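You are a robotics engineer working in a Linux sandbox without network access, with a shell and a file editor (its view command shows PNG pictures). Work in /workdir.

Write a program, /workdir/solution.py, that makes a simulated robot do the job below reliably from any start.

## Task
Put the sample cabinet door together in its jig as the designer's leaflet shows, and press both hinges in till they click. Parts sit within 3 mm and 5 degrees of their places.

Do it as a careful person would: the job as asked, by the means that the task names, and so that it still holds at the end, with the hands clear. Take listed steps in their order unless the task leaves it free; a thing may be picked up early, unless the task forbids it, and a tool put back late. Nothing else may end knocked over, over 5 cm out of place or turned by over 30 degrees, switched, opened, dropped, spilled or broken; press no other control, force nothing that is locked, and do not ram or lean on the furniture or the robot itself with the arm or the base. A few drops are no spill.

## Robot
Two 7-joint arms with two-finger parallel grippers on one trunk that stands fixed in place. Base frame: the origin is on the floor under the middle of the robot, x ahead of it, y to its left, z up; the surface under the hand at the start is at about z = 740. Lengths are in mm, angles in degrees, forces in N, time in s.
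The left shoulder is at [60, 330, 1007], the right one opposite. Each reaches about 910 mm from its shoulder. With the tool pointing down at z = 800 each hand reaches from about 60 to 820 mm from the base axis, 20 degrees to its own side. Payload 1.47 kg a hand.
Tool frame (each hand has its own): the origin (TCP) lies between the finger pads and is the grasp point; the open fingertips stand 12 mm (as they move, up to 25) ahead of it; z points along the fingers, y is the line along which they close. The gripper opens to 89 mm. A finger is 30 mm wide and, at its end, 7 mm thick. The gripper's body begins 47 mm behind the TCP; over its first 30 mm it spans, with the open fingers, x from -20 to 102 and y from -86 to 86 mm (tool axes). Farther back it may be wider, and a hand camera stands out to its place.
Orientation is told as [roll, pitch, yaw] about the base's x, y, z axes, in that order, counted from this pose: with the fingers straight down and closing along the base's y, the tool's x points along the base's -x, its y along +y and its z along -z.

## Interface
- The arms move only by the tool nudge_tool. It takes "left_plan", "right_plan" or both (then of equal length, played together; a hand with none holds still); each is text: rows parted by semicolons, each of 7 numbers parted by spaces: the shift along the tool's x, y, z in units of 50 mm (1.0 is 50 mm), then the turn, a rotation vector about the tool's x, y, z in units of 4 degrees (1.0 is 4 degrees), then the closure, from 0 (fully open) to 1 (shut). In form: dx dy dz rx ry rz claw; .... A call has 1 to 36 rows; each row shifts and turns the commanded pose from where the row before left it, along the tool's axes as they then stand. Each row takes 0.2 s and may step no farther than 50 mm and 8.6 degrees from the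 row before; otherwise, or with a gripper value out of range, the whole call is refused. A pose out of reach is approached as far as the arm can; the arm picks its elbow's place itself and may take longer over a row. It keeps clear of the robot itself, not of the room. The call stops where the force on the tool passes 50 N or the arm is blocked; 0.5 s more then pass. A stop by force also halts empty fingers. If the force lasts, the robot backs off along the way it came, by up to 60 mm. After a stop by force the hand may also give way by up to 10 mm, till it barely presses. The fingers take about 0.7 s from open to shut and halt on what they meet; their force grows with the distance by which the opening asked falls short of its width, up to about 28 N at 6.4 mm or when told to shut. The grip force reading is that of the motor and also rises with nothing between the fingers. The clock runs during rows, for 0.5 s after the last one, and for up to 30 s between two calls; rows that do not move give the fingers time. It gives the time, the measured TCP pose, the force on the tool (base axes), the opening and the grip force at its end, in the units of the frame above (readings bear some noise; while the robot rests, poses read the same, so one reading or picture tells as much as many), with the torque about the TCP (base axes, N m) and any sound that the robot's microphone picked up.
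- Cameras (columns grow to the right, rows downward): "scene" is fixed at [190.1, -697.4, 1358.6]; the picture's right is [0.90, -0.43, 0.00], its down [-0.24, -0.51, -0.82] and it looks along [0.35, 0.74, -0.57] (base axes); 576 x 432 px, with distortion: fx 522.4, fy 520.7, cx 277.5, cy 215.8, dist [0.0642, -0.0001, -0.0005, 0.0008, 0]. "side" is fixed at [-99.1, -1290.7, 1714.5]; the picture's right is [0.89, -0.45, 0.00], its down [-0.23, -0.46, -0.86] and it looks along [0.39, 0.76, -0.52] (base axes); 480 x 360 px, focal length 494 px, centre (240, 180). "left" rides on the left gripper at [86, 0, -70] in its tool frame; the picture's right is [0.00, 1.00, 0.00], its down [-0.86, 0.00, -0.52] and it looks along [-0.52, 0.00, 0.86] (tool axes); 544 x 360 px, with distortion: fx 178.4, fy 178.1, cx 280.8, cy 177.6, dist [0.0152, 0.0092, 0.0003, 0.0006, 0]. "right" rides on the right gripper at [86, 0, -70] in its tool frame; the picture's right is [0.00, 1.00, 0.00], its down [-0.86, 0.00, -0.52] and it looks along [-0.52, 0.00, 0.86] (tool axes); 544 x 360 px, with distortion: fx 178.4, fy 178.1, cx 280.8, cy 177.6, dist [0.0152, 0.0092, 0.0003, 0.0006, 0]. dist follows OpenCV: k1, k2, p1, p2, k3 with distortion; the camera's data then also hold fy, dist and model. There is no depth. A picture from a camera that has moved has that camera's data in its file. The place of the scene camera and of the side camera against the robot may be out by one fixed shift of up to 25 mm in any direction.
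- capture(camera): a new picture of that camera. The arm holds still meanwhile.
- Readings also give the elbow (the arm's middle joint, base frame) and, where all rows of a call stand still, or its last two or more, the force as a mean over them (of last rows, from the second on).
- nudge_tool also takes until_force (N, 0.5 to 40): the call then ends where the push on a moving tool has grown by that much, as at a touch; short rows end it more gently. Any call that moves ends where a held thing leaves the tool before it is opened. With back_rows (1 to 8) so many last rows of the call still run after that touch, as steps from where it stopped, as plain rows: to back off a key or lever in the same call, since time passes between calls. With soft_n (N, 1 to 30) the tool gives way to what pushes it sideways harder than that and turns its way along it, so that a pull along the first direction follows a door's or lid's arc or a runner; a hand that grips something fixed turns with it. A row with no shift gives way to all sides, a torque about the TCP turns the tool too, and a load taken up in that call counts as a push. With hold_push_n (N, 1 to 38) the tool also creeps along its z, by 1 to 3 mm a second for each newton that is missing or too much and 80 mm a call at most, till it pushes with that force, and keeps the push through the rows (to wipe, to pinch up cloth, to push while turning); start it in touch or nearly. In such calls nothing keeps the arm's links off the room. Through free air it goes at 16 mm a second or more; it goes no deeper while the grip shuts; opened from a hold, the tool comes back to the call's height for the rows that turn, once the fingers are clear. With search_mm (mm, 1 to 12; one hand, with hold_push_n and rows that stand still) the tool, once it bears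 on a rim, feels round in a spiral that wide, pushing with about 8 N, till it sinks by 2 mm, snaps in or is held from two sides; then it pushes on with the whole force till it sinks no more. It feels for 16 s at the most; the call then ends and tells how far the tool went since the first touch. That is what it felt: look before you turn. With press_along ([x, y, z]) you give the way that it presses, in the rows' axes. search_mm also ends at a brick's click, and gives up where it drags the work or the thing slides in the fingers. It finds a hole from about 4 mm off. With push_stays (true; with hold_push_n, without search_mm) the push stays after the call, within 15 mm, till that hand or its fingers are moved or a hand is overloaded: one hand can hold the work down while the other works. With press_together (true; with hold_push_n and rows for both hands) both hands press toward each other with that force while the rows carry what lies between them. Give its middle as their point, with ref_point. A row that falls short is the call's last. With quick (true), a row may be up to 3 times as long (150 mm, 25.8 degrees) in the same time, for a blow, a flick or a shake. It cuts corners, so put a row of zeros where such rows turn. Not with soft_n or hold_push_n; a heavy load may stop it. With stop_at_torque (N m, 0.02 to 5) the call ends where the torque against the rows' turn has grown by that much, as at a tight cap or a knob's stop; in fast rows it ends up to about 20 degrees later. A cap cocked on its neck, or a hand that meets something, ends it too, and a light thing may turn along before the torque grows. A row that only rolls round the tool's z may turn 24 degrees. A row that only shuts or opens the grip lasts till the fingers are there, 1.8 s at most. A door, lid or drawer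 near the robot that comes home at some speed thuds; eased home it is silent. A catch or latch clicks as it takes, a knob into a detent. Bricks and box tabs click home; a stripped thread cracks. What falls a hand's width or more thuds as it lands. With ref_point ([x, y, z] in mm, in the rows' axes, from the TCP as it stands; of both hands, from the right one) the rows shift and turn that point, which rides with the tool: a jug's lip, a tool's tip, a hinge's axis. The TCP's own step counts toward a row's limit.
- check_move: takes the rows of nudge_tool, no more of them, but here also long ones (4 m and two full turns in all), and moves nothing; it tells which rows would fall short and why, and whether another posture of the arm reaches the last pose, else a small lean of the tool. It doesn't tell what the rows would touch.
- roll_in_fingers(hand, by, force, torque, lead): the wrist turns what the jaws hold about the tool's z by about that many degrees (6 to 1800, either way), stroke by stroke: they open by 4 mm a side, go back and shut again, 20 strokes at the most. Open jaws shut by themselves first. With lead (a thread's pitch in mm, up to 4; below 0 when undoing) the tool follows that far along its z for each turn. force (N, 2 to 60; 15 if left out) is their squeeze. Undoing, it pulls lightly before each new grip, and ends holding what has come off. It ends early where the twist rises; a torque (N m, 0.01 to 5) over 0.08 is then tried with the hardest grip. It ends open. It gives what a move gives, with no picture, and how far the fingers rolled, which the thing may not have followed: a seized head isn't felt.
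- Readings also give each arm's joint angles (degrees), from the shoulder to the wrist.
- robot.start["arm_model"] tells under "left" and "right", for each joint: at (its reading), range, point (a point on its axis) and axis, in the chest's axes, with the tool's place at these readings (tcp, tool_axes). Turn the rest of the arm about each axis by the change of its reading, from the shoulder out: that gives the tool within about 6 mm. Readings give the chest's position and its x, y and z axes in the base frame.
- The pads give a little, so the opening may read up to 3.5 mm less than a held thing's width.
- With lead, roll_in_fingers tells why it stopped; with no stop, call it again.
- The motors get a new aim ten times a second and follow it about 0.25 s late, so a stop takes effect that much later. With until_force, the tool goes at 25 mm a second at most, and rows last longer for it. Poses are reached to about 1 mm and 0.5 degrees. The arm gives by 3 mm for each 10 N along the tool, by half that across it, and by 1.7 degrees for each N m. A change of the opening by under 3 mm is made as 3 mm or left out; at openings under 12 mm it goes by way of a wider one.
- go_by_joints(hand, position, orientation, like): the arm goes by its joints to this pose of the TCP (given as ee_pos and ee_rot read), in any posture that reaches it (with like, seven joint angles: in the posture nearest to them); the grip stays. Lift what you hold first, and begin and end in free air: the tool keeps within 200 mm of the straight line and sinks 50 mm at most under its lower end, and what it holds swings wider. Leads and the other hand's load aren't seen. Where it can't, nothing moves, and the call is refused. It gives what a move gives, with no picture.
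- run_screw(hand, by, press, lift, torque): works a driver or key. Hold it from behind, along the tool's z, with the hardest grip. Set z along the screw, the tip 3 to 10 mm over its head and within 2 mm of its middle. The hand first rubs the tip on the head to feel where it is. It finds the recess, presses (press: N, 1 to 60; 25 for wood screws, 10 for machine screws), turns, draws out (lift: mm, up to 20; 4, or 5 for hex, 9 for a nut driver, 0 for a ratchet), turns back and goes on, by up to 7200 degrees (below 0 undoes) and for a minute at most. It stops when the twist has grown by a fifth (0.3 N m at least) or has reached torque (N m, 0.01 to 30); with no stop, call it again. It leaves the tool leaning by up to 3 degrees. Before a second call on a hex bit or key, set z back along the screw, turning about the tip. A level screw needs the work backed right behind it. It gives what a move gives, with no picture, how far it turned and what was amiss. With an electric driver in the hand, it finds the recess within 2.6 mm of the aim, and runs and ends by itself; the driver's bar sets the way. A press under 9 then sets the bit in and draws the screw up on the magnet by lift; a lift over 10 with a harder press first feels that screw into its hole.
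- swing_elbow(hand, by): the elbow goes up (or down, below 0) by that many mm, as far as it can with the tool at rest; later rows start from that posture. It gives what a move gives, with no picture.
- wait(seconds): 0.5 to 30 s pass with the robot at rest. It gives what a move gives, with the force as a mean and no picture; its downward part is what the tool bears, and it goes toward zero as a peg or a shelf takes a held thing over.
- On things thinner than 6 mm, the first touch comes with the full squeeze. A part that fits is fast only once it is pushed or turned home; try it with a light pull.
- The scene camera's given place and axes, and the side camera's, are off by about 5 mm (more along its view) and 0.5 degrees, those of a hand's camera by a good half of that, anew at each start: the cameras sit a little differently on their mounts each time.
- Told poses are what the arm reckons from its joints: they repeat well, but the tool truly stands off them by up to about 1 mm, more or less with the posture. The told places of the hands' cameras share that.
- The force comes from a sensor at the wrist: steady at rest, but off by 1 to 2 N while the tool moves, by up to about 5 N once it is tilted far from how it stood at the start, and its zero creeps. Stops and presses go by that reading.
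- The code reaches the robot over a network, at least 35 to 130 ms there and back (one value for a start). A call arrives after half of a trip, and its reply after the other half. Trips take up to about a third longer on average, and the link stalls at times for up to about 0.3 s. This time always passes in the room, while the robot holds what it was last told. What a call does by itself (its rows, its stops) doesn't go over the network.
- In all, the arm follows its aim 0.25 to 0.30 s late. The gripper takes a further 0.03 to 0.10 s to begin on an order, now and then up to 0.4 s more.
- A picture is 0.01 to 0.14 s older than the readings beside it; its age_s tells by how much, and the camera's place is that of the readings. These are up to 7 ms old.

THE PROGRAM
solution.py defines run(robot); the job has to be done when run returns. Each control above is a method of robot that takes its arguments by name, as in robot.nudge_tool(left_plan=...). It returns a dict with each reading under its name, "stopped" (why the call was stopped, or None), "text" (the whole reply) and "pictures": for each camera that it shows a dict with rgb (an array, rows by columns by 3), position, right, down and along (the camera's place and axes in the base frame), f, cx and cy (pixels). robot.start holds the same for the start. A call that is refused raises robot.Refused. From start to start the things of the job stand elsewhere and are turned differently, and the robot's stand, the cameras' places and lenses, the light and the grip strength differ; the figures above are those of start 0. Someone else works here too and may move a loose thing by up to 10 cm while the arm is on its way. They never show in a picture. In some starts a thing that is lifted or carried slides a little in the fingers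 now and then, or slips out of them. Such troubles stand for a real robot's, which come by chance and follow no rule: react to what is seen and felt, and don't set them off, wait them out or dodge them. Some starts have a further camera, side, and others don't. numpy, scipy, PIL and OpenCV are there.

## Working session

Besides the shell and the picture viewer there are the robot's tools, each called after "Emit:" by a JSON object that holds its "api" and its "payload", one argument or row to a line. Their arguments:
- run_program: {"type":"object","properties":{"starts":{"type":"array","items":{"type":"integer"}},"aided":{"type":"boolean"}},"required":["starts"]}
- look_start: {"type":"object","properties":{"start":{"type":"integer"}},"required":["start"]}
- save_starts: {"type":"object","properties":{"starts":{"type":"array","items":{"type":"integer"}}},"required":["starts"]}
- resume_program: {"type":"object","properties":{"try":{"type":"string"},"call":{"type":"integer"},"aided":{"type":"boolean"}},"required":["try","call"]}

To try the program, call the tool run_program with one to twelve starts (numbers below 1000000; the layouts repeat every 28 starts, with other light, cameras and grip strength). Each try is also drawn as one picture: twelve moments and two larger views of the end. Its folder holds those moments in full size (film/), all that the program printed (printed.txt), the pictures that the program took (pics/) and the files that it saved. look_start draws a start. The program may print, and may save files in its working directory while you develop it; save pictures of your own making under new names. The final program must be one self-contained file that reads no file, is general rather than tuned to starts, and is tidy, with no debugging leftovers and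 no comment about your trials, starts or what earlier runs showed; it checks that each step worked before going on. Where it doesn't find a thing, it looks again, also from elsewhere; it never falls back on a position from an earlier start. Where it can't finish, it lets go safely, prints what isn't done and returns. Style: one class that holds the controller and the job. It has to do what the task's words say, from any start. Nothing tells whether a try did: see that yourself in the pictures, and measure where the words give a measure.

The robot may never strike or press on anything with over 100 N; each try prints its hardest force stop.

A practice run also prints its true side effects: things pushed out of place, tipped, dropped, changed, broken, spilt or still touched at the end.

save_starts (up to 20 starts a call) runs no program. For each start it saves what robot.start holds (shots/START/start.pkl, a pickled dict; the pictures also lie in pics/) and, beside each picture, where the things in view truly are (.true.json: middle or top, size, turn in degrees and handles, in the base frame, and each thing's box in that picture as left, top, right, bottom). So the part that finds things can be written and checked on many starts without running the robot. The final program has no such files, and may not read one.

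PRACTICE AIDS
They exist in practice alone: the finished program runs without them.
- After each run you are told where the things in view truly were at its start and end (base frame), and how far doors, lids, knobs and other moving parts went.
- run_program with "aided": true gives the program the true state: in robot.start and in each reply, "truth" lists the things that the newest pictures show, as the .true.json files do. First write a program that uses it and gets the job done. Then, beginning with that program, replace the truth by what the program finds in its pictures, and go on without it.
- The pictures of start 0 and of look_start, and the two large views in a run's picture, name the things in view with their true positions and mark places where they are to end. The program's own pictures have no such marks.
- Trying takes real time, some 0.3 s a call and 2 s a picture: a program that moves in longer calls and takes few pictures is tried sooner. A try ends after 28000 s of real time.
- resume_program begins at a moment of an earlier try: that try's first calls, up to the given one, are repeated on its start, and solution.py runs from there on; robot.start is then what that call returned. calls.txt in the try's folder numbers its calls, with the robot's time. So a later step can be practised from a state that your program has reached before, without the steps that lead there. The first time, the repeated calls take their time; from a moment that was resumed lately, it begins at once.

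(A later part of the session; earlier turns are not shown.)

```bash
cd /workdir && cat src/m_control.py
```

```text
# ------------------------------------------------------------------------------------ the robot

# Where each hand looks in the jig's frame: x, y, the tool's yaw and the camera's distance.
SURVEY = {"left": [(0, 60, 10, 260), (0, 150, 90, 220), (0, 260, 180, 260), (0, 80, 270, 220)],
          "right": [(80, -120, -10, 260), (70, -330, -10, 260), (-130, -300, -10, 260),
                    (0, -320, -90, 260), (110, -300, 180, 260), (110, -60, 180, 260),
                    (-120, -100, 180, 260), (0, -150, 90, 260)]}
# The room that is left to the leaflet and the loose parts until they have been seen.
UNSEEN = np.array([shift(235, 0, -9) @ turn(Y, 28) @ box((0, 20), 260, (0, 320)),
                   box(240, (-450, 400), (0, 100))])
# Where to look for a part that the survey has not shown.
SEARCH = {"left": [(x, y, None, 240) for y in (420, 230, 40) for x in (-180, 130)],
          "right": [(x, y, None, 240) for y in (-420, -250, -80) for x in (-180, 130)]}


class DoorAssembler:
    """Moves the arms, keeps track of the parts and builds the door."""

    def __init__(self, robot):
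        self.robot = robot
        self.reading = robot.start
        self.arms = {hand: arm_model(robot.start["arm_model"][hand], robot.start["chest position"],
                                     hand == "left") for hand in HANDS}
        self.closure = dict.fromkeys(HANDS, 0.0)
        self.aims = dict.fromkeys(HANDS)
        self.held = dict.fromkeys(HANDS)
        self.mounts = dict.fromkeys(HANDS, CAMERA_MOUNT)
        self.gains = dict.fromkeys(HANDS, np.ones(3, np.float32))
        self.random = np.random.default_rng(0)
        self.trails = {hand: [] for hand in HANDS}
        self.rests = dict.fromkeys(HANDS)
        self.working = None
        self.failed_grasps = []
        self.clicks = []
        self.last_means = None
        self.knocks = 0
        self.jig = None
        self.room = NO_BOXES
        self.leaflet = NO_BOXES
        self.unseen = NO_BOXES
        self.parts = []
        self.views = []

    # ---- readings and plain moves

    def tool(self, hand):
        angles = Rotation.from_euler("xyz", self.reading[f"{hand}_ee_rot"], degrees=True)
        return pose(self.reading[f"{hand}_ee_pos"], angles.as_matrix() @ TOOL_DOWN)

    def joints(self, hand):
        return np.array(self.reading[f"{hand}_joint angles"], float)

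    def shoulder(self, hand):
        return self.arms[hand].points[0]

    def opening(self, hand):
        return self.reading[f"{hand}_opening"]

    def force(self, hand):
        return np.array(self.reading[f"{hand}_wrist_force"], float)

    def aim(self, hand):
        """The pose that the arm was last sent to, which its rows start from."""
        aim, give = self.aims[hand], 8 + 1.5 * np.linalg.norm(self.force(hand))
        return self.tool(hand) if aim is None or apart(aim, self.tool(hand))[0] > give else aim

    def take_in(self, hand, aim, reading):
        """Keeps what a move toward the aim has told; tells if it was stopped."""
        self.reading, self.aims[hand] = reading, None if reading["stopped"] else aim
        self.knocks += any(words in str(reading["stopped"]) for words in ("its limit", "blocked"))
        if any(sound in reading["text"] for sound in ("snap", "click")):
            self.clicks.append(self.tool(hand)[:3, 3])
        return bool(reading["stopped"])

    def nudge(self, hand, rows, **options):
        """Plays rows of shift (mm) and turn (degrees) in tool axes; tells if the call stopped."""
        rows, aim = np.array(rows, float), self.aim(hand)
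        plan = ";".join(" ".join(f"{value:.5f}" for value in (*row[:3] / 50, *row[3:] / 4,
                                                              self.closure[hand])) for row in rows)
        for row in rows:
            aim = twisted(aim, np.r_[row[:3], np.radians(row[3:])])
        return self.take_in(hand, aim, self.robot.nudge_tool(**{f"{hand}_plan": plan}, **options))

    def slide(self, hand, target, step=20.0, **options):
        """Goes straight to the target in rows of at most step mm; tells if the call stopped."""
        twist = twist_between(self.aim(hand), target)
        count = int(min(36, 1 + max(np.linalg.norm(twist[:3]) / step,
                                    np.degrees(np.linalg.norm(twist[3:])) / 4)))
        rows = [np.r_[Rotation.from_rotvec(twist[3:] * row / count).inv().apply(twist[:3]),
                      np.degrees(twist[3:])] / count for row in range(count)]
        return self.nudge(hand, rows, **options)

    def set_opening(self, hand, opening):
        closure = float(np.clip(1 - opening / FULL_OPENING, 0, 1))
        if closure != self.closure[hand]:
            self.closure[hand] = closure
            self.nudge(hand, np.zeros((1, 6)))

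    # ---- keeping clear

    def fixtures(self):
        return self.jig @ np.concatenate([JIG.solids, RACKS])

    def part_solids(self, without=None):
        return np.concatenate([NO_BOXES] + [part.pose @ part.shape.solids for part in self.parts
                                            if part is not without and part.hand is None])

    def obstacles(self, without=None):
        return np.concatenate([self.room, TRUNK, [self.jig @ BOARD], self.fixtures(), self.leaflet,
                               self.unseen, self.part_solids(without)])

    def hand_solids(self, hand):
        """The gripper and what it holds, in the tool's frame."""
        solids, part = gripper_boxes(self.opening(hand)), self.held[hand]
        return solids if part is None else np.concatenate([solids, part.grip @ part.shape.solids])

    def other_arm(self, hand):
        """The balls and boxes of the other arm, as it will stand while this one works."""
        other = other_hand(hand)
        arm, joints = self.arms[other], self.joints(other)
        if self.working == other and not self.held[other] and self.rests[other] is not None:
            joints = self.rests[other]
        return link_balls(arm, joints[None])[0], tool_poses(arm, joints[None]) @ self.hand_solids(other)

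    def arm_clearance(self, hand, joints, obstacles):
        """For each posture, how near the links come to the obstacles and to the other arm."""
        balls, radii = link_balls(self.arms[hand], joints)[:, 3:], LINK_BALLS[3:, 4]
        others, other_gripper = self.other_arm(hand)
        gaps = np.linalg.norm(balls[:, :, None] - others, axis=-1) - LINK_BALLS[:, 4] - 10
        distances = box_distance(balls, np.concatenate([obstacles, other_gripper]), 100)
        return (np.minimum(distances, gaps.min(2)) - radii).min(1)

    def path_clearance(self, hand, joints, obstacles, gripper=None):
        """The same for the whole arm with its gripper and load."""
        arm, (others, other_gripper) = self.arms[hand], self.other_arm(hand)
        skin = box_skin(self.hand_solids(hand) if gripper is None else gripper, 20)
        skin = apply(tool_poses(arm, joints), skin)
        balls = np.concatenate([link_balls(arm, joints)[:, :15], others[None].repeat(len(joints), 0)], 1)
        gaps = (np.linalg.norm(skin[:, ::7, None] - balls[:, None], axis=-1)
                - np.r_[LINK_BALLS[:15, 4], LINK_BALLS[:, 4]] - 10)
        return np.min([box_distance(skin, np.concatenate([obstacles, other_gripper]), 40).min(1),
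                       gaps.min((1, 2)), self.arm_clearance(hand, joints, obstacles)], axis=0)

    def clearances(self, hand, joints, gripper=None):
        """A row of path clearances for each box that the hand is in now, and one for all the others.

        A hand that has to get out of one box must not hit another on the way.
        """
        obstacles = self.obstacles()
        inside = box_gaps(obstacles, 0, self.tool(hand) @ self.hand_solids(hand), 1.0) <= 0
        return np.array([self.path_clearance(hand, joints, group, gripper)
                         for group in (obstacles[~inside], *obstacles[inside, None])])

    def posture_costs(self, hand, joints, obstacles):
        room = self.arm_clearance(hand, joints, obstacles)
        costs = posture_cost(self.arms[hand], joints) + ((35 - room).clip(0) / 15) ** 2
        return np.where(room > 12, costs, np.inf)

    def postures(self, hand, targets, obstacles, travel=0.0):
        """For each tool pose the best clear posture and its cost, infinite where there is none."""
        arm, targets = self.arms[hand], np.asarray(targets)
        best, costs = np.zeros((len(targets), 7)), np.full(len(targets), np.inf)
        near = np.flatnonzero(within_reach(arm, targets))
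        if len(near):
            seeds = posture_seeds(arm, targets[near])
            seeds = np.concatenate([seeds, np.tile(self.joints(hand), (len(near), 1, 1))], 1)
            joints, arrived = solve_joints(arm, targets[near].repeat(seeds.shape[1], 0),
                                           seeds.reshape(-1, 7))
            cost = np.where(arrived, travel * np.abs(joints - self.joints(hand)).max(1) / 100, np.inf)
            if arrived.any():
                cost[arrived] += self.posture_costs(hand, joints[arrived], obstacles)
            cost = cost.reshape(len(near), -1)
            best[near] = joints.reshape(len(near), -1, 7)[np.arange(len(near)), cost.argmin(1)]
            costs[near] = cost.min(1)
        return best, costs

    def carrying_costs(self, hand, joints):
        """A load is best carried low and over the board."""
        if not self.held[hand]:
            return np.zeros(len(joints))
        points = tool_poses(self.arms[hand], joints)[:, :3, 3]
        return box_distance(points, (self.jig @ BOARD @ box(0.8, 0.9, (0, 30)))[None], 1000).clip(0) / 3

    def route(self, hand, goal, margin):
        """Postures that lead to the goal on straight joint moves that keep the margin, or None."""
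        arm, obstacles, checked = self.arms[hand], self.obstacles(), {}
        ends = np.array([self.joints(hand), goal])
        at_ends = self.clearances(hand, ends)
        at_ends = np.minimum(at_ends, at_ends.min(0).clip(3))[:, None]
        if at_ends[..., 1].min() < 1:
            return None

        def clear(first, second):
            path = np.linspace(first, second, 3 + int(np.abs(second - first).max() / 3))
            away = np.abs(path[:, None] - ends).max(2)
            wanted = np.minimum(margin, (at_ends - 1.5 + 0.5 * (away - 2).clip(0)).min(2))
            return (self.clearances(hand, path) > wanted).all()

        if clear(*ends):
            return [goal]
        tools = tool_poses(arm, ends)
        lifted = [shift(-back, 0, height) @ tools @ shift(z=-away) for back, height, away in (
            (0, 60, 0), (0, 0, 70), (40, 130, 0), (0, 90, 60), (100, 220, 0))]
        raised, arrived = solve_joints(arm, np.concatenate(lifted), np.tile(ends, (len(lifted), 1)))
        nodes = np.concatenate([ends, raised[arrived], np.reshape(self.trails[hand][-8:], (-1, 7))])
        for spread in (0.5, 1, 1.5, 2):
            first, second = nodes[self.random.integers(len(nodes), size=(2, 120))]
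            samples = first + (second - first) * self.random.normal(0.5, 0.5, (120, 7)).clip(0, 1)
            samples += spread * self.random.normal(0, (15, 20, 10, 20, 30, 25, 10), samples.shape)
            samples = samples.clip(arm.range[:, 0] + 8, arm.range[:, 1] - 8)
            samples[:, 5] = samples[:, 5].clip(-70, 100)
            samples = samples[self.path_clearance(hand, samples, obstacles) > margin + 8]
            nodes = np.r_[nodes, samples[np.argsort(self.carrying_costs(hand, samples), kind="stable")[:30]]]
            tolls = self.carrying_costs(hand, nodes)
            lengths = np.linalg.norm((nodes[:, None] - nodes) * JOINT_WEIGHTS, axis=-1)
            lengths += 15 + tolls[:, None] + tolls
            for _ in range(80):
                for edge in (edge for edge, free in checked.items() if not free):
                    lengths[edge] = lengths[edge[::-1]] = np.inf
                onward = dijkstra(lengths, indices=1, return_predecessors=True)[1]
                if onward[0] < 0:
                    break
                path = [0]
                while path[-1] != 1:
                    edge = (path[-1], onward[path[-1]])
                    if edge not in checked:
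                        checked[edge] = clear(*nodes[list(edge)])
                    if not checked[edge]:
                        break
                    path.append(edge[1])
                else:
                    return list(nodes[path[1:]])
        return None

    def swing(self, hand, start, goal):
        """A straight joint move; tells if the arm arrived in the posture that was meant.

        The robot may answer a long step with quite another posture, above all with the wrist bent
        back, so the move is halved till the steps are short.
        """
        arm, length = self.arms[hand], np.abs((goal - start) * (1, 1, 1, 1, 1, 1, 0.35)).max()
        if length < (12 if min(start[5], goal[5]) < -40 else 32):
            target = tool_poses(arm, goal[None])[0]
            angles = Rotation.from_matrix(target[:3, :3] @ TOOL_DOWN).as_euler("xyz", degrees=True)
            try:
                stopped = self.take_in(hand, target, self.robot.go_by_joints(
                    hand=hand, position=target[:3, 3].tolist(), orientation=angles.tolist(),
                    like=goal.tolist()))
                meant, reached = link_balls(arm, np.array([goal, self.joints(hand)]))
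                return not stopped and np.linalg.norm(reached - meant, axis=1).max() < 90
            except self.robot.Refused:
                if length < 6:
                    return False
        middle = (start + goal) / 2
        return self.swing(hand, start, middle) and self.swing(hand, middle, goal)

    def withdraw(self, hand, opening=None):
        """Backs the hand out of a tight place on the straight way that leaves it most room.

        Tells if the fingers then have room to go to the opening.
        """
        tool, lengths, ways = self.aim(hand), np.arange(0, 201, 8.0), []
        needed = None if opening is None else gripper_sweep(self.opening(hand), opening)
        if self.clearances(hand, self.joints(hand)[None], needed).min() > 15:
            return True
        for way in unit([Z, Z - tool[:3, 2], -tool[:3, 2], Z - X]):
            tools = np.array([pose(way * length) @ tool for length in lengths])
            seeds = np.tile(self.joints(hand), (len(tools), 1))
            joints, arrived = solve_joints(self.arms[hand], tools, seeds)
            room = np.where(arrived, self.clearances(hand, joints), -99)
            gained = (room if needed is None else self.clearances(hand, joints, needed)).min(0)
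            at_start = np.minimum(room[:, :1], room[:, 0].min().clip(3, 15))
            lost = (at_start - np.minimum.accumulate(room, 1)).max(0).clip(0)
            merit = gained.clip(-15, 24) - 3 * lost - 2 * lost ** 2 - lengths / 40
            ways.append((merit.max(), gained[merit.argmax()], tools[merit.argmax()]))
        _, gained, target = max(ways, key=lambda way: way[0])
        if apart(tool, target)[0] > 1 and self.slide(hand, target, 10, until_force=15 if self.held[hand] else 6):
            return False
        return gained > 3

    def travel(self, hand, goal):
        """Takes the arm to a posture through free air; tells if it arrived."""
        if self.knocks >= MOST_KNOCKS:
            return False
        self.withdraw(hand)
        route = self.route(hand, goal, 22) or self.route(hand, goal, 10)
        if route is None or not all(self.swing(hand, self.joints(hand), posture) for posture in route):
            return False
        self.trails[hand] += route
        return True

    def reach_any(self, hand, targets, penalties=0.0):
        """Goes to the most convenient of the tool poses and gives its index, or None."""
        obstacles = self.obstacles()
        joints, costs = self.postures(hand, targets, obstacles, travel=1.0)
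        costs = np.where(self.path_clearance(hand, joints, obstacles) > 12, costs + penalties, np.inf)
        for index in np.argsort(costs)[:4]:
            if np.isfinite(costs[index]) and self.travel(hand, joints[index]):
                return index
        return None

    def park(self, hand):
        """Takes the arm up and out of the other one's way; tells if it got there."""
        sign = self.arms[hand].sign
        rests = [shift(x, -y * sign, z) @ turn(Z, -yaw * sign) @ pose(rotation=TOOL_DOWN)
                 for x, y, z in ((290, 300, 1180), (330, 260, 1160)) for yaw in range(45, 320, 45)]
        if self.reach_any(hand, rests) is None:
            return False
        self.rests[hand] = self.joints(hand)
        return True

    def make_ready(self, hand, opening):
        """Parks the other arm and sets the fingers where they have room; tells if that worked."""
        other = other_hand(hand)
        if not self.held[other]:
            if self.working != hand:
                self.working = other
                if not self.park(other):
                    return False
            self.working = hand
        if abs(opening - self.opening(hand)) > 2:
            if not (self.withdraw(hand, opening) or self.park(hand)):
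                return False
            self.set_opening(hand, opening)
        return True

    # ---- looking

    def view_of(self, hand, picture):
        view = make_view(picture, hand, self.tool(hand), self.mounts[hand], self.opening(hand))
        view.image *= self.gains[hand]
        return view

    def snap(self, hand):
        return self.view_of(hand, self.robot.capture(camera=hand)["pictures"][hand])

    def look_at(self, hand, point, distance, yaws, leans=(0, 15, 30)):
        """A picture of the point with the tool at one of the yaws, leaning out as need be."""
        outward = unit(np.cross(Z, point - self.shoulder(hand)))
        choices = list(itertools.product(yaws, leans, (0, 50, 100)))
        targets = [pose(point) @ turn(outward, -lean) @ turn(Z, yaw) @ pose(rotation=TOOL_DOWN)
                   @ pose(-apply(CAMERA_MOUNT, unit((0, -0.3, 1)) * (distance + farther)))
                   for yaw, lean, farther in choices]
        if self.reach_any(hand, targets, np.dot(choices, (0, 0.1, 0.06))) is None:
            return None
        return self.snap(hand)

    def survey(self, places, unseen):
        """Pictures of the places, first by one hand and then by the other, clear of the unseen."""
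        views, self.unseen = [], self.jig @ unseen
        for hand in HANDS[::-1] if self.working == "right" else HANDS:
            for x, y, yaw, distance in places[hand] if self.make_ready(hand, FULL_OPENING) else ():
                yaws = self.random.uniform(0, 360, 3) if yaw is None else [yaw, yaw - 20, yaw + 20]
                views.append(self.look_at(hand, apply(self.jig, (x, y, 20)), distance, yaws))
        self.unseen = NO_BOXES
        return [view for view in views if view is not None]

    def glance(self):
        """Pictures that show the board, taken from where the hands start; the wrists roll if need be."""
        views = [self.view_of(hand, self.reading["pictures"][hand]) for hand in HANDS]
        for _ in range(3):
            if support(views, JIG, find_board(views), NO_BOXES)[0] > JIG_SHOWN:
                return views
            for hand in HANDS:
                roll = -70 * np.sign(self.arms[hand].at[6]) * np.eye(7)[6]
                self.swing(hand, self.joints(hand), self.joints(hand) + roll)
                views.append(self.snap(hand))
        return views

    def find_jig(self):
        """Finds the jig and the leaflet and calibrates the cameras; gives the pictures taken."""
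        views = self.glance()
        for _ in range(2):
            self.jig = find_board(views)
            self.room = self.jig @ ROOM
            views += self.survey(SURVEY, UNSEEN)
            self.jig, self.mounts = calibrate(views, JIG, self.jig, NO_BOXES)
            self.room = self.jig @ ROOM
            if support(views, JIG, self.jig, NO_BOXES)[0] > JIG_SHOWN:
                break
        else:
            raise LookupError("the jig is not to be seen")
        white = apply(self.jig, [(x, y, STILE_HEIGHT) for x in (-8, 8) for y in range(-190, 191, 10)])
        for hand in HANDS:
            own = [view for view in views if view.hand == hand]
            self.gains[hand] = 200 / usual(colour_samples(own, white, self.jig @ JIG.solids))
            for view in own:
                view.image *= self.gains[hand]
        self.leaflet = find_leaflet(views, self.jig) @ LEAFLET.solids
        return views
```

```bash
cd /workdir && cat src/n_plan.py src/o_handle.py
```

```text
    # ---- planning

    def reach_costs(self, hand, tools, ways):
        """What it costs the arm to stand at each tool pose and to go the ways from it."""
        arm, obstacles = self.arms[hand], self.obstacles()
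        keys = np.c_[tools[:, :3, 3] / 25, tools[:, :3, 1:3].reshape(-1, 6) * 10].round()
        _, chosen, spread = np.unique(keys + 0.0, axis=0, return_index=True, return_inverse=True)
        joints, costs = self.postures(hand, tools[chosen], obstacles)
        for way in ways:
            live = np.flatnonzero(np.isfinite(costs))
            if len(live):
                moved, arrived = solve_joints(arm, way(tools[chosen[live]]), joints[live], 20)
                costs[live] = np.where(arrived, np.maximum(costs[live], self.posture_costs(
                    hand, moved, obstacles)), np.inf)
        return costs[spread.ravel()], joints[spread.ravel()]

    def pick_options(self, hand, part, frame, grips, skews):
        """The tool poses, opening and costs of the grips on the part, for each skew of the hand.

        A skewed hand is yawed or leans outward; as it closes, the part turns to suit it. It meets
        the part while its fingertips are still drawn back, and so may ride over a flat one.
        """
        obstacles, frames, options = self.obstacles(without=part), [frame], []
        if part.shape is HINGE:
            level = levelled(frame, 2)
            level = min(level, level @ turn(Z, 90), key=lambda spun: abs(spun[2, 1]))
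            spins = range(0, 180, 30) if abs(frame[2, 2]) > 0.7 else (0, 15, -15)
            spins = range(0, 360, 15) if grips.width == HINGE_LENGTH else spins
            frames = [level @ turn(Z, spin) for spin in spins]
        for start, (yaw, lean) in itertools.product(frames, skews):
            tools, pivots = start @ grips.tools, apply(start, grips.centres)
            half_height = np.abs((start @ part.shape.solids[0])[2, :3]).sum()
            pivots[:, 2] = start[2, 3] - half_height
            outward = unit(np.cross(pivots - self.shoulder(hand), Z))
            turns = Rotation.from_rotvec(yaw * Z + lean * outward, degrees=True).as_matrix()
            tools[:, :3, 3] = pivots + np.einsum("nij,nj->ni", turns, tools[:, :3, 3] - pivots)
            tools[:, :3, :3] = turns @ tools[:, :3, :3]
            opening = min(FULL_OPENING, grips.width / np.cos(np.radians(yaw)) + FINGER_PLAY
                          + 40 * np.tan(np.radians(abs(yaw) + lean)))
            late = (fingertip(grips.width) - fingertip(opening - FINGER_PLAY)) / (0.6 * half_height)
            costs = (yaw / 15) ** 2 + (lean / 3) ** 2 + (tools[:, 2, 1] / 0.5) ** 2 + late ** 4
            costs[tools[:, 2, 2] > 0.2] = np.inf
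            for failed in self.failed_grasps:
                costs += 3 * np.exp(-(((tools - failed)[:, :3] / (0.3, 0.3, 0.3, 20)) ** 2).sum((1, 2)))
            live = np.flatnonzero(np.isfinite(costs))
            costs[live] += room_costs(tools[live], opening, -APPROACH * tools[live, :3, 2], obstacles)
            live = np.flatnonzero(np.isfinite(costs))
            costs[live] += room_costs(tools[live], grips.width, LIFT * Z, obstacles) / 2
            live = np.flatnonzero(np.isfinite(costs))
            lifted = (tools[live] @ inverse(grips.tools[live]))[:, None] @ shrunk(part.shape.solids, 3)
            costs[live] += np.where(box_gaps(lifted, LIFT * Z, obstacles, 1.0).min(1) > 0, 0, 10)
            options.append(SimpleNamespace(tools=tools, costs=costs, opening=opening))
        return options

    def place_options(self, part, goals, grips, wanted):
        """For each goal, the tool poses that bring the part there in the wanted grips, and costs."""
        obstacles, options = self.obstacles(without=part), []
        loose = np.concatenate([NO_BOXES] + [other.pose @ other.shape.solids for other in self.loose(part)])
        for goal in goals:
            tools = goal.frame @ grips.tools
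            free = box_gaps(goal.home @ part.shape.solids, (goal.depth + goal.short) * Z, loose).min() > 0
            costs = np.where(wanted & free & (tools[:, 2, 2] < 0.3), goal.cost, np.inf)
            for opening in (grips.width + FINGER_PLAY, grips.width):
                live = np.flatnonzero(np.isfinite(costs))
                costs[live] = np.maximum(costs[live], goal.cost + room_costs(
                    tools[live], opening, (goal.depth + HOVER) * Z, obstacles))
            if goal.seat is not None:
                sight = unit(apply(tools, CAMERA_MOUNT[:3, 3]) + (goal.depth + 5) * Z
                             - apply(self.jig, goal.seat.mouth))
                costs += ((0.6 - sight[:, 2]).clip(0) / 0.15) ** 2
            options.append(SimpleNamespace(tools=tools, costs=costs, goal=goal))
        return options

    def add_reach(self, hand, options, wanted, ways, before=None):
        """Each wanted grip's best option once the arm's reach is counted: cost, index, posture."""
        costs = np.where(wanted, [option.costs for option in options], np.inf)
        joints, live = np.zeros(costs.shape + (7,)), np.isfinite(costs)
        if live.any():
            tools = np.array([option.tools for option in options])[live]
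            extra, joints[live] = self.reach_costs(hand, tools, ways)
            costs[live] += extra
        if before is not None:
            costs += np.abs(joints - before).max(-1) / 200
        best, each = costs.argmin(0), np.arange(costs.shape[1])
        return costs[best, each], best, joints[best, each]

    def plans(self, hand, part, frame, goals, skews):
        """The best way, for each kind of grip, to take the part from the frame to one of the goals."""
        rise = max(goal.depth for goal in goals) + HOVER
        for grips in GRIPS[part.shape.name]:
            picks = self.pick_options(hand, part, frame, grips, skews)
            wanted = np.isfinite([pick.costs for pick in picks]).any(0)
            places = self.place_options(part, goals, grips, wanted)
            wanted &= np.isfinite([place.costs for place in places]).any(0)
            pick_costs, pick, pick_joints = self.add_reach(hand, picks, wanted, (
                lambda tools: tools @ shift(z=-APPROACH), lambda tools: shift(z=LIFT) @ tools))
            place_costs, place, place_joints = self.add_reach(hand, places, np.isfinite(pick_costs), (
                lambda tools: shift(z=rise) @ tools,), pick_joints)
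            costs = grips.costs + pick_costs + place_costs
            best = costs.argmin()
            if np.isfinite(costs[best]):
                yield SimpleNamespace(
                    hand=hand, part=part, cost=costs[best], width=grips.width,
                    grip=inverse(grips.tools[best]), opening=picks[pick[best]].opening,
                    grasp=picks[pick[best]].tools[best], pick_joints=pick_joints[best],
                    goal=places[place[best]].goal, place_joints=place_joints[best],
                    detail=(grips.costs[best], pick_costs[best], place_costs[best]))

    def hands_for(self, point):
        return sorted(HANDS, key=lambda hand: np.linalg.norm(point - self.shoulder(hand)))

    def direct_plan(self, part, goals):
        """The cheapest way to a goal in one grip; harder ways are tried only while it is dear."""
        found = []
        for skews, hand in itertools.product(SKEWS if goals else (), self.hands_for(part.pose[:3, 3])):
            found += self.plans(hand, part, part.pose, goals, skews)
            if found and cheapest(found).cost < min(goal.cost for goal in goals) + 6:
                break
        return cheapest(found)

    def cramping(self, part):
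        """What stands on the board beside this part, with the room that hands need by the door."""
        return np.concatenate([self.fixtures(), self.leaflet, self.part_solids(without=part),
                               [self.jig @ box(50, 215, (0, DOOR_TOP))]])

    def open_ways(self, part):
        """Level shifts that the part is free to make, those that lead to most room first."""
        solids, middle = part.pose @ part.shape.solids, part.pose[:3, 3]
        ways = np.array([apply(turn(Z, heading), length * X)
                         for heading in range(0, 360, 15) for length in (30, 55, 80)])
        ways, obstacles = ways[on_table(self.jig, middle + 2 * ways)], self.obstacles(without=part)
        starts = np.array([pose(4 * unit(way) + Z) for way in ways]).reshape(-1, 1, 4, 4)
        free = sum(box_gaps(starts @ shrunk(solids, play), ways[:, None], obstacles, 1.0).min(1) > 0
                   for play in (3, 7))
        ways, free = ways[free > 0], free[free > 0]
        points = box_skin(solids[:1], 25) + ways[:, None]
        room = box_distance(points, self.cramping(part), 40.0).mean(1) if len(ways) else 0
        reach = np.linalg.norm((middle + ways - self.shoulder(self.hands_for(middle)[0]))[:, :2], axis=1)
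        merit = 30 * free + room - ((reach - 500) / 50) ** 2 + 10 * over_board(self.jig, points).mean(1)
        return ways[np.argsort(self.random.uniform(0, 4, len(ways)) - merit)]

    def resting_places(self, hand, part, reserved=NO_BOXES):
        """For each heading, a free and handy place where the part could lie on the board."""
        shape, shoulder = part.shape, self.shoulder(hand)
        flat = np.eye(4) if shape is STILE else turn(Y, 90)
        extent = np.abs((flat @ shape.solids)[:, :3]).sum(2).max(0)
        spots = np.array([shift(x, y, extent[2]) for x in range(-160, 181, 15) for y in range(-380, 381, 15)])
        obstacles = np.concatenate([self.cramping(part), reserved])
        for yaw in range(0, 360, 30):
            frames = self.jig @ spots @ turn(Z, yaw)
            corners = apply(frames, list(itertools.product(*zip(extent * 0.7, extent * -0.7))))
            room = box_gaps(frames @ box(*extent), LIFT * Z, obstacles, 45.0)
            reach = np.linalg.norm(frames[:, :2, 3] - shoulder[:2], axis=1)
            costs = ((45 - room) / 15) ** 2 + ((reach - 500) / 100) ** 2
            costs[(room < 10) | ~over_board(self.jig, corners).all(1)] = np.inf
            if np.isfinite(costs.min()):
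                yield frames[costs.argmin()] @ flat

    def staging_plan(self, part, goals, then, bearable=DEAR - 1):
        """A move to a place from which the part gets to a goal, as things will then stand."""
        for hand in self.hands_for(part.pose[:3, 3]):
            stops = []
            for frame in self.resting_places(hand, part):
                onward = cheapest(then.plans(hand, part, frame, goals, SKEWS[0]))
                if onward is not None and onward.cost < bearable:
                    stops += [make_goal(frame @ same, cost=onward.cost + 3) for same in part.shape.symmetries]
            plan = self.direct_plan(part, stops)
            if plan is not None:
                return plan
        return None

    def plan(self, part, goals):
        """The next move of the part: to a goal, or else to a place from which it can get there."""
        direct = self.direct_plan(part, goals)
        if not goals or (direct is not None and direct.cost < DEAR):
            return direct
        bearable = 1.5 * DEAR if direct is None else np.clip(direct.cost - 6, DEAR - 1, 1.5 * DEAR)
        return cheapest([direct, self.staging_plan(part, goals, self, bearable)])

    def clearing_plan(self, part, goals):
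        """A move that takes away a loose part that lies where this one's next move needs room."""
        then = copy.copy(self)
        then.parts = [other for other in self.parts if other.seat or other is part]
        wanted = then.plan(part, goals)
        if wanted is None:
            return None
        needed = np.concatenate([gripper_sweep(wanted.opening, wanted.width), wanted.grip @ part.shape.solids])
        needed = np.concatenate([wanted.grasp @ needed, wanted.goal.frame @ inverse(wanted.grip) @ needed])
        for other in self.loose(part):
            if box_gaps(needed, LIFT * Z, other.pose @ other.shape.solids, 10.0).min() < 6:
                places = self.resting_places(self.hands_for(other.pose[:3, 3])[0], other, needed)
                plan = self.direct_plan(other, [make_goal(frame @ same) for frame in places
                                                for same in other.shape.symmetries])
                if plan is not None:
                    return plan
        return None

    def foreseen(self, part):
        """The seat that the part would get last, and a copy of the assembler as things then stand."""
        last = [seat for seat in SEATS if seat.kind == self.reading_of(part)[0]
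                and (seat.shape is not RAIL or any(seat is empty for empty in self.empty_seats()))][-1]
        then = copy.copy(self)
        then.parts = [other for other in self.loose()
                      if other is part or LAST_STEP[other.shape.name] > last.step]
        then.parts += [SimpleNamespace(shape=seat.shape, pose=self.jig @ seat.frame, seat=seat, hand=None)
                       for seat in SEATS if seat.step <= last.step and seat is not last]
        return last, then

    # ---- keeping track of the parts

    def screens(self, without=None):
        return np.concatenate([self.room[:1], [self.jig @ BOARD], shift(x=10) @ self.leaflet,
                               self.fixtures(), self.part_solids(without)])

    def loose(self, without=None):
        return [part for part in self.parts if not (part.seat or part.hand or part is without)]

    def look_from(self, points, direction, hands=None, in_the_way=NO_BOXES, nearest=140):
        """A close picture that shows the points from about that direction, or None."""
        middle, screens = np.mean(points, 0), np.concatenate([self.screens(), in_the_way])
        sights = unit(unit(direction) + 0.45 * self.random.uniform(-1, 1, (24, 3)))
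        eyes = middle + sights * nearest * self.random.uniform(1, 1.65, (24, 1))
        eyes = [eye for eye in eyes if eye[2] > middle[2] + 30
                and hidden(eye, points, screens, -0.5).mean() < 0.35]
        lens, gripper = CAMERA_MOUNT[:3, 3], gripper_boxes(FULL_OPENING)[:-2]
        for hand in hands or self.hands_for(middle) if eyes else ():
            outward = unit(np.cross(middle - self.shoulder(hand), Z))
            turns = [turn(outward, lean) @ turn(Z, yaw) @ pose(rotation=TOOL_DOWN) @ pose(-lens)
                     for lean in (0, 20, 40) for yaw in range(0, 360, 30)]
            tools = np.array([pose(eye) @ lean for eye in eyes for lean in turns])
            local = apply(inverse(tools), points).reshape(-1, 3)
            flat = apply(inverse(CAMERA_MOUNT), local)
            shown = (np.abs(flat[:, :2]) < flat[:, 2:] * (1.2, 0.85)).all(1) & ~hidden(lens, local, gripper, 2)
            tools = tools[shown.reshape(len(tools), -1).all(1)]
            room = box_gaps(tools[:, None] @ gripper_sweep(FULL_OPENING, 0), 0, self.obstacles(), 16.0)
            tools = tools[room.min(1) > 15]
            if len(tools) and self.make_ready(hand, FULL_OPENING):
                offsets = apply(tools, lens) - middle
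                if self.reach_any(hand, tools, np.linalg.norm(offsets, axis=1) / 30
                                  + 5 * np.linalg.norm(unit(offsets) - unit(direction), axis=1)) is not None:
                    return self.snap(hand)
        return None

    def refit(self, part, views, slack, reaches=(4, 3, 2, 2)):
        """The part's pose as the views show it, and how well they bear it out."""
        views, screens = views_for(part.shape, views), self.screens(without=part)
        frame = fit_pose(views, part.shape, part.pose, screens, slack, reaches)
        score = support(views, part.shape, frame, screens, 1.5)[0]
        return settled(views, part.shape, frame, self.jig, screens), score

    def fit_grip(self, part, views, slides, slack):
        """The held part's likeliest pose from each of the slides in the fingers, and its support."""
        shape, screens, tool = part.shape, self.screens(), self.tool(part.hand)
        raw = views[-1]
        views, closing = views_for(shape, views), np.abs(part.grip[1, :3])
        slack = (0.4 + np.multiply(slack[0], 1 - closing), 0.3 + slack[1] * closing)
        fits = [fit_pose(views, shape, tool @ shift(x, 0, z) @ turn(Y, angle) @ part.grip, screens, slack,
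                         (8, 5, 3, 2)) for x, z, angle in slides]
        scores = [support(views, shape, fit, screens)[0] + 0.05 * (not any(slide))
                  for fit, slide in zip(fits, slides)]
        frame = fits[np.argmax(scores)]
        self.note("grip%d" % len(views), max(scores), twist_between(tool @ part.grip, frame) * (1, 1, 1, 57, 57, 57), self.truth(part, frame), view=raw, part=part, frame=frame)
        return frame, max(scores)

    def check_grip(self, part, view, doubtful=False):
        """Measures how the part sits in the fingers; tells if the pictures show it there.

        The hand's own camera sees a slat edge on and can only tell where it ends. If the part
        seems to have slid, the other hand's camera looks at it from the side.
        """
        shape, believed = part.shape, self.held_pose(part)
        edge_on = shape is SLAT and abs(part.grip[1, 0]) > 0.7
        if edge_on:
            paint = top_colour(view, shape, believed)
            painted = SimpleNamespace(**{**vars(view), "paint": paint if paint.any() else None})
            frame, score = self.fit_grip(part, [painted], SLIDES[:1], ((0, 4, 0), 0))
        else:
            frame, score = self.fit_grip(part, [view], SLIDES[:7], (5, 6))
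        corners = box_edges(shape.solids[0]).reshape(-1, 3)

        def moved():
            return np.linalg.norm(apply(frame, corners) - apply(believed, corners), axis=1).max()

        if doubtful or score < 0.3 or moved() > 3.5:
            beside = self.look_at_load(part)
            if beside is not None:
                frame, score = self.fit_grip(part, [view, beside], SLIDES, (6, 8))
            doubtful = moved() > 2
        if not doubtful and (edge_on or shape is HINGE):
            frame = believed
        if score < 0.3:
            return False
        part.pose, part.grip = frame, inverse(view.tool) @ frame
        self.study(part, [view])
        view.gripper = np.concatenate([view.gripper, frame @ shape.solids])
        return True

    def look_at_load(self, part):
        """A picture of the held part from the side, taken by the other hand, or None."""
        tool, watcher = self.tool(part.hand), other_hand(part.hand)
        gripper = tool @ gripper_boxes(self.opening(part.hand))
        body = self.held_pose(part) @ part.shape.solids[0]
        points = apply(body, list(itertools.product((-1, 1), repeat=3)))
        toward = unit((self.shoulder(watcher) - tool[:3, 3]) * (1, 1, 0))
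        side = tool[:3, 1] * np.sign(tool[:3, 1] @ toward)
        view = self.look_from(points, side + 0.5 * toward + 0.6 * Z, [watcher], gripper, 180)
        if view is not None:
            view.gripper = np.concatenate([view.gripper, gripper])
        self.park(watcher)
        return view

    def sight(self, seat, views):
        """The jig's pose that lays the seat's mouth on the pictures; None if it is not there."""
        built = [inverse(self.jig) @ part.pose @ part.shape.screens for part in self.parts if part.seat]
        loose = [part.pose @ part.shape.solids for part in self.loose()]
        guide = SimpleNamespace(outline=seat.guide.outline, screens=np.concatenate([JIG.solids, *built]))
        screens = np.concatenate([NO_BOXES, *loose])
        jig = fit_pose(views, guide, self.jig, screens, ((1.5, 1.5, 0.5), (0.05, 0.05, 0.2)), (4, 3, 2, 2))
        score, count = support(views, guide, jig, screens)
        self.note("sight", score, count, apply(jig, seat.mouth) - apply(self.jig, seat.mouth), np.degrees(twist_between(self.jig, jig)[5]), view=views[-1], shapes=[(guide, jig)])
        if count < 12:
            return self.jig
        return jig if score > 0.35 else None

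    def shows(self, part, views):
        return self.refit(part, views, (1, 0.7), (3, 2))[1] > 0.4

    def look_in_seat(self, seat, views):
        """The pose of a part that sits in the seat or is on its way in, or None."""
        shape, screens = seat.shape, self.screens()
        views = views_for(shape, nearest_views(views, apply(self.jig, seat.mouth), 6))
        frames = [shift(z=height) @ self.jig @ seat.frame for height in np.arange(0, seat.depth + 2, 3)]
        frame = max(frames, key=lambda guess: support(views, shape, guess, screens, 2.0)[0])
        frame = fit_pose(views, shape, frame, screens, (2, 2), (3, 2, 2))
        self.note("in seat", seat.name, likelihood(views, shape, frame, screens))
        return frame if likelihood(views, shape, frame, screens) > SURE else None
```

```bash
cd /workdir && cat src/p_job.py src/q_hands.py
```

```text
    def take_stock(self, views):
        """Finds all the parts in the views; what was learnt of those that have not moved is kept."""
        known, self.views = [part for part in self.parts if not part.refuted], views
        gone = [part.seat.step for part in known if part.seat and part.shape.name in (RAIL.name, STILE.name)
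                and not self.shows(part, views)]
        self.parts = [part for part in known if part.seat and part.seat.step < min(gone, default=99)]
        for seat in self.open_seats() if known else ():
            self.add_part(seat.shape, self.look_in_seat(seat, views), known)
        for shape in (STILE, SLAT, RAIL, HINGE):
            expected = [part.pose for part in known if part.shape is shape]
            for frame in find_parts(views, shape, self.missing(shape), self.jig, self.screens(),
                                    expected or self.jig @ RACK_PLACES[:6 * (shape is SLAT)]):
                self.add_part(shape, frame, known)
        for part in self.loose():
            if part.shape is SLAT or not part.signs.any():
                self.study(part, views)
        self.note("stock", [(part.shape.name, part.pose[:3, 3].round(), part.signs) for part in self.parts if not part.seat])

    def add_part(self, shape, frame, known):
        if frame is not None:
            signs = [part.signs for part in known if part.shape is shape
                     and np.all(np.less(apart(part.pose, frame), (5, 10)))]
            self.parts.append(SimpleNamespace(
                shape=shape, pose=frame, views=nearest_views(self.views, frame[:3, 3], 3),
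                signs=sum(signs[:1], np.zeros(2)), hand=None, grip=None, width=None, seat=None,
                pressed=False, handy=False, refuted=False))

    def missing(self, shape):
        return sum(seat.shape is shape for seat in SEATS) - sum(part.shape is shape for part in self.parts)

    def empty_seats(self):
        filled = {part.seat.name for part in self.parts if part.seat}
        return [seat for seat in SEATS if seat.name not in filled]

    def open_seats(self):
        """The empty seats of the first step that is not finished."""
        empty = self.empty_seats()
        return [seat for seat in empty if seat.step == empty[0].step]

    def study(self, part, views):
        """Adds up what the views tell of the part's colour, its grooves or its screw."""
        screens = self.screens(without=part)
        if part.shape is SLAT:
            part.signs += paint_shares(views, SLAT, part.pose, screens)
        elif part.shape is HINGE:
            part.signs += sum(screw_signs(view, part.pose, screens) for view in views)
        elif part.shape is RAIL:
            for view in views:
                trust = np.clip((support([view], RAIL, part.pose, screens)[0] - 0.45) / 0.25, 0, 1)
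                part.signs += trust * groove_signs(view, part.pose, screens)

    def reading_of(self, part):
        """The part's kind, the turn that sets its frame the right way round, and how sure that is."""
        if part.shape is SLAT:
            return PAINTS[SLAT.name][part.signs.argmax()], np.eye(4), np.inf
        if part.shape is STILE:
            return "stile", np.eye(4), np.inf
        if part.shape is HINGE:
            return "hinge", turn(Y, 180 * (part.signs[0] > part.signs[1])), 0.6 * np.ptp(part.signs)
        wanted = [seat.kind for seat in self.empty_seats() if seat.shape is RAIL]
        signs = [part.signs] + [other.signs.clip(-2, 2) for other in self.loose(part) if other.shape is RAIL]
        signs += [np.zeros(2)] * (len(wanted) - len(signs))
        grooves = np.array([(1, 1), (-1, 1), (1, -1)]) / 2
        scores = np.full(3, -np.inf)
        for kinds in itertools.product(range(3), repeat=len(signs)):
            if kinds.count(0) == wanted.count("middle"):
                scores[kinds[0]] = max(scores[kinds[0]], (grooves[list(kinds)] * signs).sum())
        best = scores.argmax()
        return "end" if best else "middle", turn(Z, 180 * (best == 2)), np.ptp(np.sort(scores)[1:])

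    def examine(self, part, both=False):
        """Looks at a rail's sides or a hinge's ends till it is clear which is which, or both are seen."""
        for index in np.tile(np.argsort(np.abs(part.signs)), 2):
            if (abs(part.signs[index]) / 2 if both else self.reading_of(part)[2]) > CERTAIN:
                continue
            side = 2 * index - 1
            if part.shape is RAIL:
                points, normal = [(x, side * 23, z) for x in (-5, 5) for z in (-30, 0, 30)], side * Y
            else:
                points, normal = [(x, y, side * 17) for x in (-3, 3) for y in (-3, 3)], side * Z
            view = self.look_from(apply(part.pose, points), part.pose[:3, :3] @ normal + 0.8 * Z)
            if view is not None:
                frame, score = self.refit(part, part.views + [view], (1.5, 2))
                if score > LIKELY:
                    part.pose, part.views = frame, part.views + [view]
                    self.study(part, [view])
                self.note("examine", side, score, part.signs, view=view, part=part, frame=frame)

    # ---- handling

    def holding(self, hand, width, askew=2.5):
        return width - 5 < self.opening(hand) < width + askew

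    def held_pose(self, part):
        return self.tool(part.hand) @ part.grip

    def go_near(self, hand, target, joints):
        """Travels to the target in the posture that is nearest to these joints."""
        joints, arrived = solve_joints(self.arms[hand], target[None], joints[None])
        return arrived[0] and self.travel(hand, joints[0])

    def carry(self, part, frame, step=10.0, **options):
        """Moves the held part straight to this pose; tells if the call stopped."""
        return self.slide(part.hand, frame @ inverse(part.grip), step, **options)

    def pick(self, plan):
        """Takes hold of the part and lifts it; tells if that worked."""
        hand, part, grasp, views = plan.hand, plan.part, plan.grasp, []
        if not (self.make_ready(hand, plan.opening)
                and self.go_near(hand, grasp @ shift(z=-APPROACH), plan.pick_joints)):
            return False
        for back in (APPROACH / 2, 0):
            views.append(self.snap(hand))
            frame, score = self.refit(part, views, (2, 2.5))
            yaw = np.degrees(part.pose[:3, :3] @ twist_between(part.pose, frame)[3:])[2]
            self.note("pick", back, score, frame[:3, 3] - part.pose[:3, 3], yaw, view=views[-1], part=part, frame=frame)
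            grasp = pose(frame[:3, 3]) @ turn(Z, yaw) @ pose(-part.pose[:3, 3]) @ plan.grasp
            part.refuted = score < 0.45 or self.refit(part, views[-1:], (2, 2.5))[1] < 0.3
            if part.refuted:
                return False
            if self.slide(hand, grasp @ shift(z=-back), 4, until_force=6):
                if apart(self.tool(hand), grasp)[0] > 3:
                    return False
                self.slide(hand, self.tool(hand) @ shift(z=-2.5), 2)
        self.set_opening(hand, 0)
        if not self.holding(hand, plan.width, 6):
            self.set_opening(hand, plan.opening)
            return False
        part.hand, part.grip, part.width, self.held[hand] = hand, plan.grip, plan.width, part
        plan.grasp = self.aim(hand)
        caught = self.slide(hand, shift(z=LIFT) @ plan.grasp, 5, until_force=12)
        return not caught and self.holding(hand, plan.width)

    def line_up(self, plan):
        """Brings the part over its goal and gives the goal as the camera sees it there, or None."""
        hand, part, goal = plan.hand, plan.part, plan.goal
        jig, views, over = self.jig, [], shift(z=goal.depth + HOVER) @ goal.frame
        if not self.go_near(hand, over @ inverse(part.grip), plan.place_joints):
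            return None
        for height in (HOVER / 3, 4):
            views.append(self.snap(hand))
            if not self.check_grip(part, views[-1]):
                return None
            if goal.seat is not None:
                jig, plan.goal = self.sight(goal.seat, views), self.clear_goal(part, goal)
                if jig is None or plan.goal is None:
                    plan.goal = goal
                    return None
            frame = jig @ inverse(self.jig) @ plan.goal.frame
            if self.carry(part, shift(z=plan.goal.depth + height) @ frame, 4, until_force=6):
                return None
        return frame

    def clear_goal(self, part, goal):
        """The goal, or the lowest above it, that the gripper has room for as it now holds the part."""
        seat, gripper = goal.seat, inverse(part.grip) @ gripper_boxes(part.width)
        for short in np.arange(goal.short, seat.depth - seat.lead - 4):
            raised = make_goal(goal.home, goal.cost, seat, short)
            if box_gaps(raised.frame @ gripper, (raised.depth + 4) * Z, self.obstacles()).min() > 0.5:
                return raised
        return None

    def feel_down(self, plan, frame):
        """Lowers the part by feel and gives the height by which it stays short of the frame.

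        The hand gives way to side forces; where the part lands on a ledge, it tries beside that.
        """
        hand, part, goal = plan.hand, plan.part, plan.goal
        mouth = goal.depth - (0 if goal.seat is None else goal.seat.lead)
        firm = 3.0 if part.shape is SLAT else 7.0
        rest, dodges = self.force(hand), DODGES[part.shape.name] if goal.seat else []
        give, dodge, height, left, stalls, tried = np.zeros(3), np.eye(4), mouth - 2, np.inf, 0, 0
        for _ in range(90):
            stopped = self.carry(part, pose(give + height * Z) @ frame @ dodge, 2, until_force=firm + 7)
            if not self.holding(hand, plan.width):
                return np.inf
            push, left = self.force(hand) - rest, (self.held_pose(part) - frame)[2, 3]
            self.note("feel", height, left, push, give[:2], stopped)
            if left < (3 if push[2] > 2.5 or stopped else 0.5 if goal.short else -3):
                break
            side = push * (1, 1, 0) * (np.abs(push) > 0.7)
            give = (give + (0.35 * side).clip(-0.8, 0.8)).clip(-4, 4)
            if push[2] < firm and not stopped:
                height = max(height - 25, 8) if 10.5 < height < mouth - 6 else height - 2.3
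                stalls = 0
            elif side.any() and stalls < 2:
                stalls += 1
            elif tried < (len(dodges) if left > mouth - 6 else min(2, len(dodges))):
                self.slide(hand, shift(z=2.5) @ self.tool(hand), 2)
                if left > mouth - 6:
                    self.check_grip(part, self.snap(hand), left > mouth + 2 or tried == len(dodges) - 3)
                    give = np.zeros(3)
                (x, y, yaw), tried = dodges[tried], tried + 1
                height, dodge = (self.held_pose(part) - frame)[2, 3], shift(x, y) @ turn(Z, yaw)
                self.carry(part, pose(give + height * Z) @ frame @ dodge, 1, until_force=firm + 7)
                height, stalls = left - 2, 0
            else:
                break
        return left

    def let_go(self, part):
        hand, part.pose = part.hand, self.held_pose(part)
        self.set_opening(hand, max(self.opening(hand), part.width) + FINGER_PLAY)
        part.hand = self.held[hand] = None
        self.withdraw(hand)

    def set_down(self, part):
        """Lowers a part that is still in the fingers till it touches something, and lets go."""
        if self.opening(part.hand) > 2:
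            self.slide(part.hand, shift(z=-400) @ self.aim(part.hand), 12, until_force=3)
        self.let_go(part)

    def put_back(self, plan):
        """Returns a part that is still in the fingers to where it was taken from, and lets go."""
        hand, part = plan.hand, plan.part
        if self.opening(hand) > 2 and self.go_near(hand, shift(z=LIFT) @ plan.grasp, plan.pick_joints):
            self.slide(hand, shift(z=-5) @ plan.grasp, 2, until_force=3)
            self.let_go(part)
        else:
            self.set_down(part)

    def poise(self, part, tools, costs, hover, way=0.0):
        """Brings shut fingers to the hover from one of the poses, with room to go the way from it.

        Gives the hand and that pose, or None twice.
        """
        obstacles = self.obstacles(without=part)
        for sweep in (hover, way):
            costs = costs + room_costs(tools, 0, sweep, obstacles)
            tools, costs = tools[np.isfinite(costs)], costs[np.isfinite(costs)]
        for hand in self.hands_for(part.pose[:3, 3]):
            near = np.flatnonzero(within_reach(self.arms[hand], tools))
            best = near[np.argsort(costs[near])[:200]]
            if len(best):
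                totals = costs[best] + self.reach_costs(hand, tools[best], (
                    lambda low: pose(hover) @ low, lambda low: pose(way) @ low))[0]
                if np.isfinite(totals).any() and self.make_ready(hand, 0):
                    index = self.reach_any(hand, pose(hover) @ tools[best], totals)
                    if index is not None:
                        return hand, tools[best[index]]
        return None, None

    def bear_down(self, hand, tool, height, force):
        """Lowers the hand from that height over the pose till it pushes so hard or hears a click."""
        self.slide(hand, shift(z=height) @ tool, 4, until_force=3)
        rest, heard = self.force(hand), len(self.clicks)
        for _ in range(60):
            push, left = (self.force(hand) - rest)[2], (self.tool(hand) - tool)[2, 3]
            self.note("press", left, self.force(hand) - rest)
            if (push > force or left < -6 or len(self.clicks) > heard
                    or self.slide(hand, shift(z=-3) @ self.aim(hand), 1.5)):
                break

    def press(self, part, goal):
        """Pushes the part home with the shut fingers; gives how far above its place it stays."""
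        above = (part.pose - goal.home)[2, 3]
        top = np.r_[part.pose[:2, 3], np.abs((goal.home @ part.shape.solids)[:, 2]).sum(1).max()]
        hand, tool = self.poise(part, *tip_poses([top], (0, 5, 10)), (above + LIFT) * Z)
        if hand is None:
            return np.inf
        self.bear_down(hand, tool, above + 6, PUSHES[part.shape.name])
        left = (self.tool(hand) - tool)[2, 3]
        self.slide(hand, shift(z=above + LIFT) @ tool, 5)
        return left

    def push_along(self, part, way):
        """Pushes the part that way from behind; tells if the fingers had room for it."""
        line = part.pose[:3, 3] - np.outer(range(0, 240, 2), unit(way))
        gaps = box_distance(line[:, None] + np.outer(range(0, 61, 10), Z), part.pose @ part.shape.solids, 20)
        points = [line[np.argmax(gaps.min(1) > 18)] + aside * np.cross(Z, unit(way)) + up * Z
                  for aside in (0, -8, 8) for up in (-2, 1, 4)]
        stroke = way + 8 * unit(way)
        hand, tool = self.poise(part, *tip_poses(points, (0, 15, 30)), LIFT * Z, stroke)
        if hand is None:
            return False
        self.note("shove push", part.shape.name, way, hand)
        if not self.slide(hand, tool, 4, until_force=3):
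            self.slide(hand, pose(stroke) @ tool, 4, until_force=6)
        self.slide(hand, pose(LIFT * Z - 4 * unit(way)) @ self.tool(hand), 5)
        return True

    def drag_along(self, part, way):
        """Bears on the part's top and draws or tips it that way; tells if the fingers had room.

        Steeply leaning fingers have to touch with their lowest corner, or the part slips from under them.
        """
        body, eye = part.pose @ part.shape.solids[:1], part.pose[:3, 3] + 1000 * Z
        length = body[0, :3, box_parts(body)[2].argmax()]
        sights = unit(part.pose[:3, 3] + np.outer((0, -0.3, 0.3, -0.6, 0.6), length) - eye)
        tops = eye + sights * (first_hits(eye, sights, body)[0][:, None] - 2)
        tools, costs = tip_poses(tops, (0, 15, 30, 45))
        touches = np.array(list(itertools.product((-11, -8, 0, 8, 11), (-5, 0, 5))))
        slopes = tools[:, 2, :2] @ touches.T
        hang = slopes - slopes.min(1, keepdims=True)
        firm = (hang < 1) | (tools[:, 2, 2:3] < -0.95)
        hand, tool = self.poise(part, (tools[:, None] @ [shift(-x, -y) for x, y in touches])[firm],
                                (costs[:, None] + hang + ((touches / 7.5) ** 4).sum(1))[firm],
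                                LIFT * Z + 25 * unit(way), way)
        if hand is None:
            return False
        self.note("shove drag", part.shape.name, way, hand)
        self.bear_down(hand, tool, 14, 3)
        self.slide(hand, pose(way) @ self.aim(hand), 3, until_force=8)
        self.slide(hand, shift(z=LIFT) @ self.tool(hand), 5)
        return True

    def shove(self, part):
        """Moves a part that no grip suits into the open, by the means not tried last if it can."""
        ways = self.open_ways(part)
        for means in sorted((self.push_along, self.drag_along), key=lambda means: means == self.last_means):
            for way in ways[:30]:
                if means(part, way):
                    part.pose, self.last_means = pose(way) @ part.pose, means
                    return True
        return False
```

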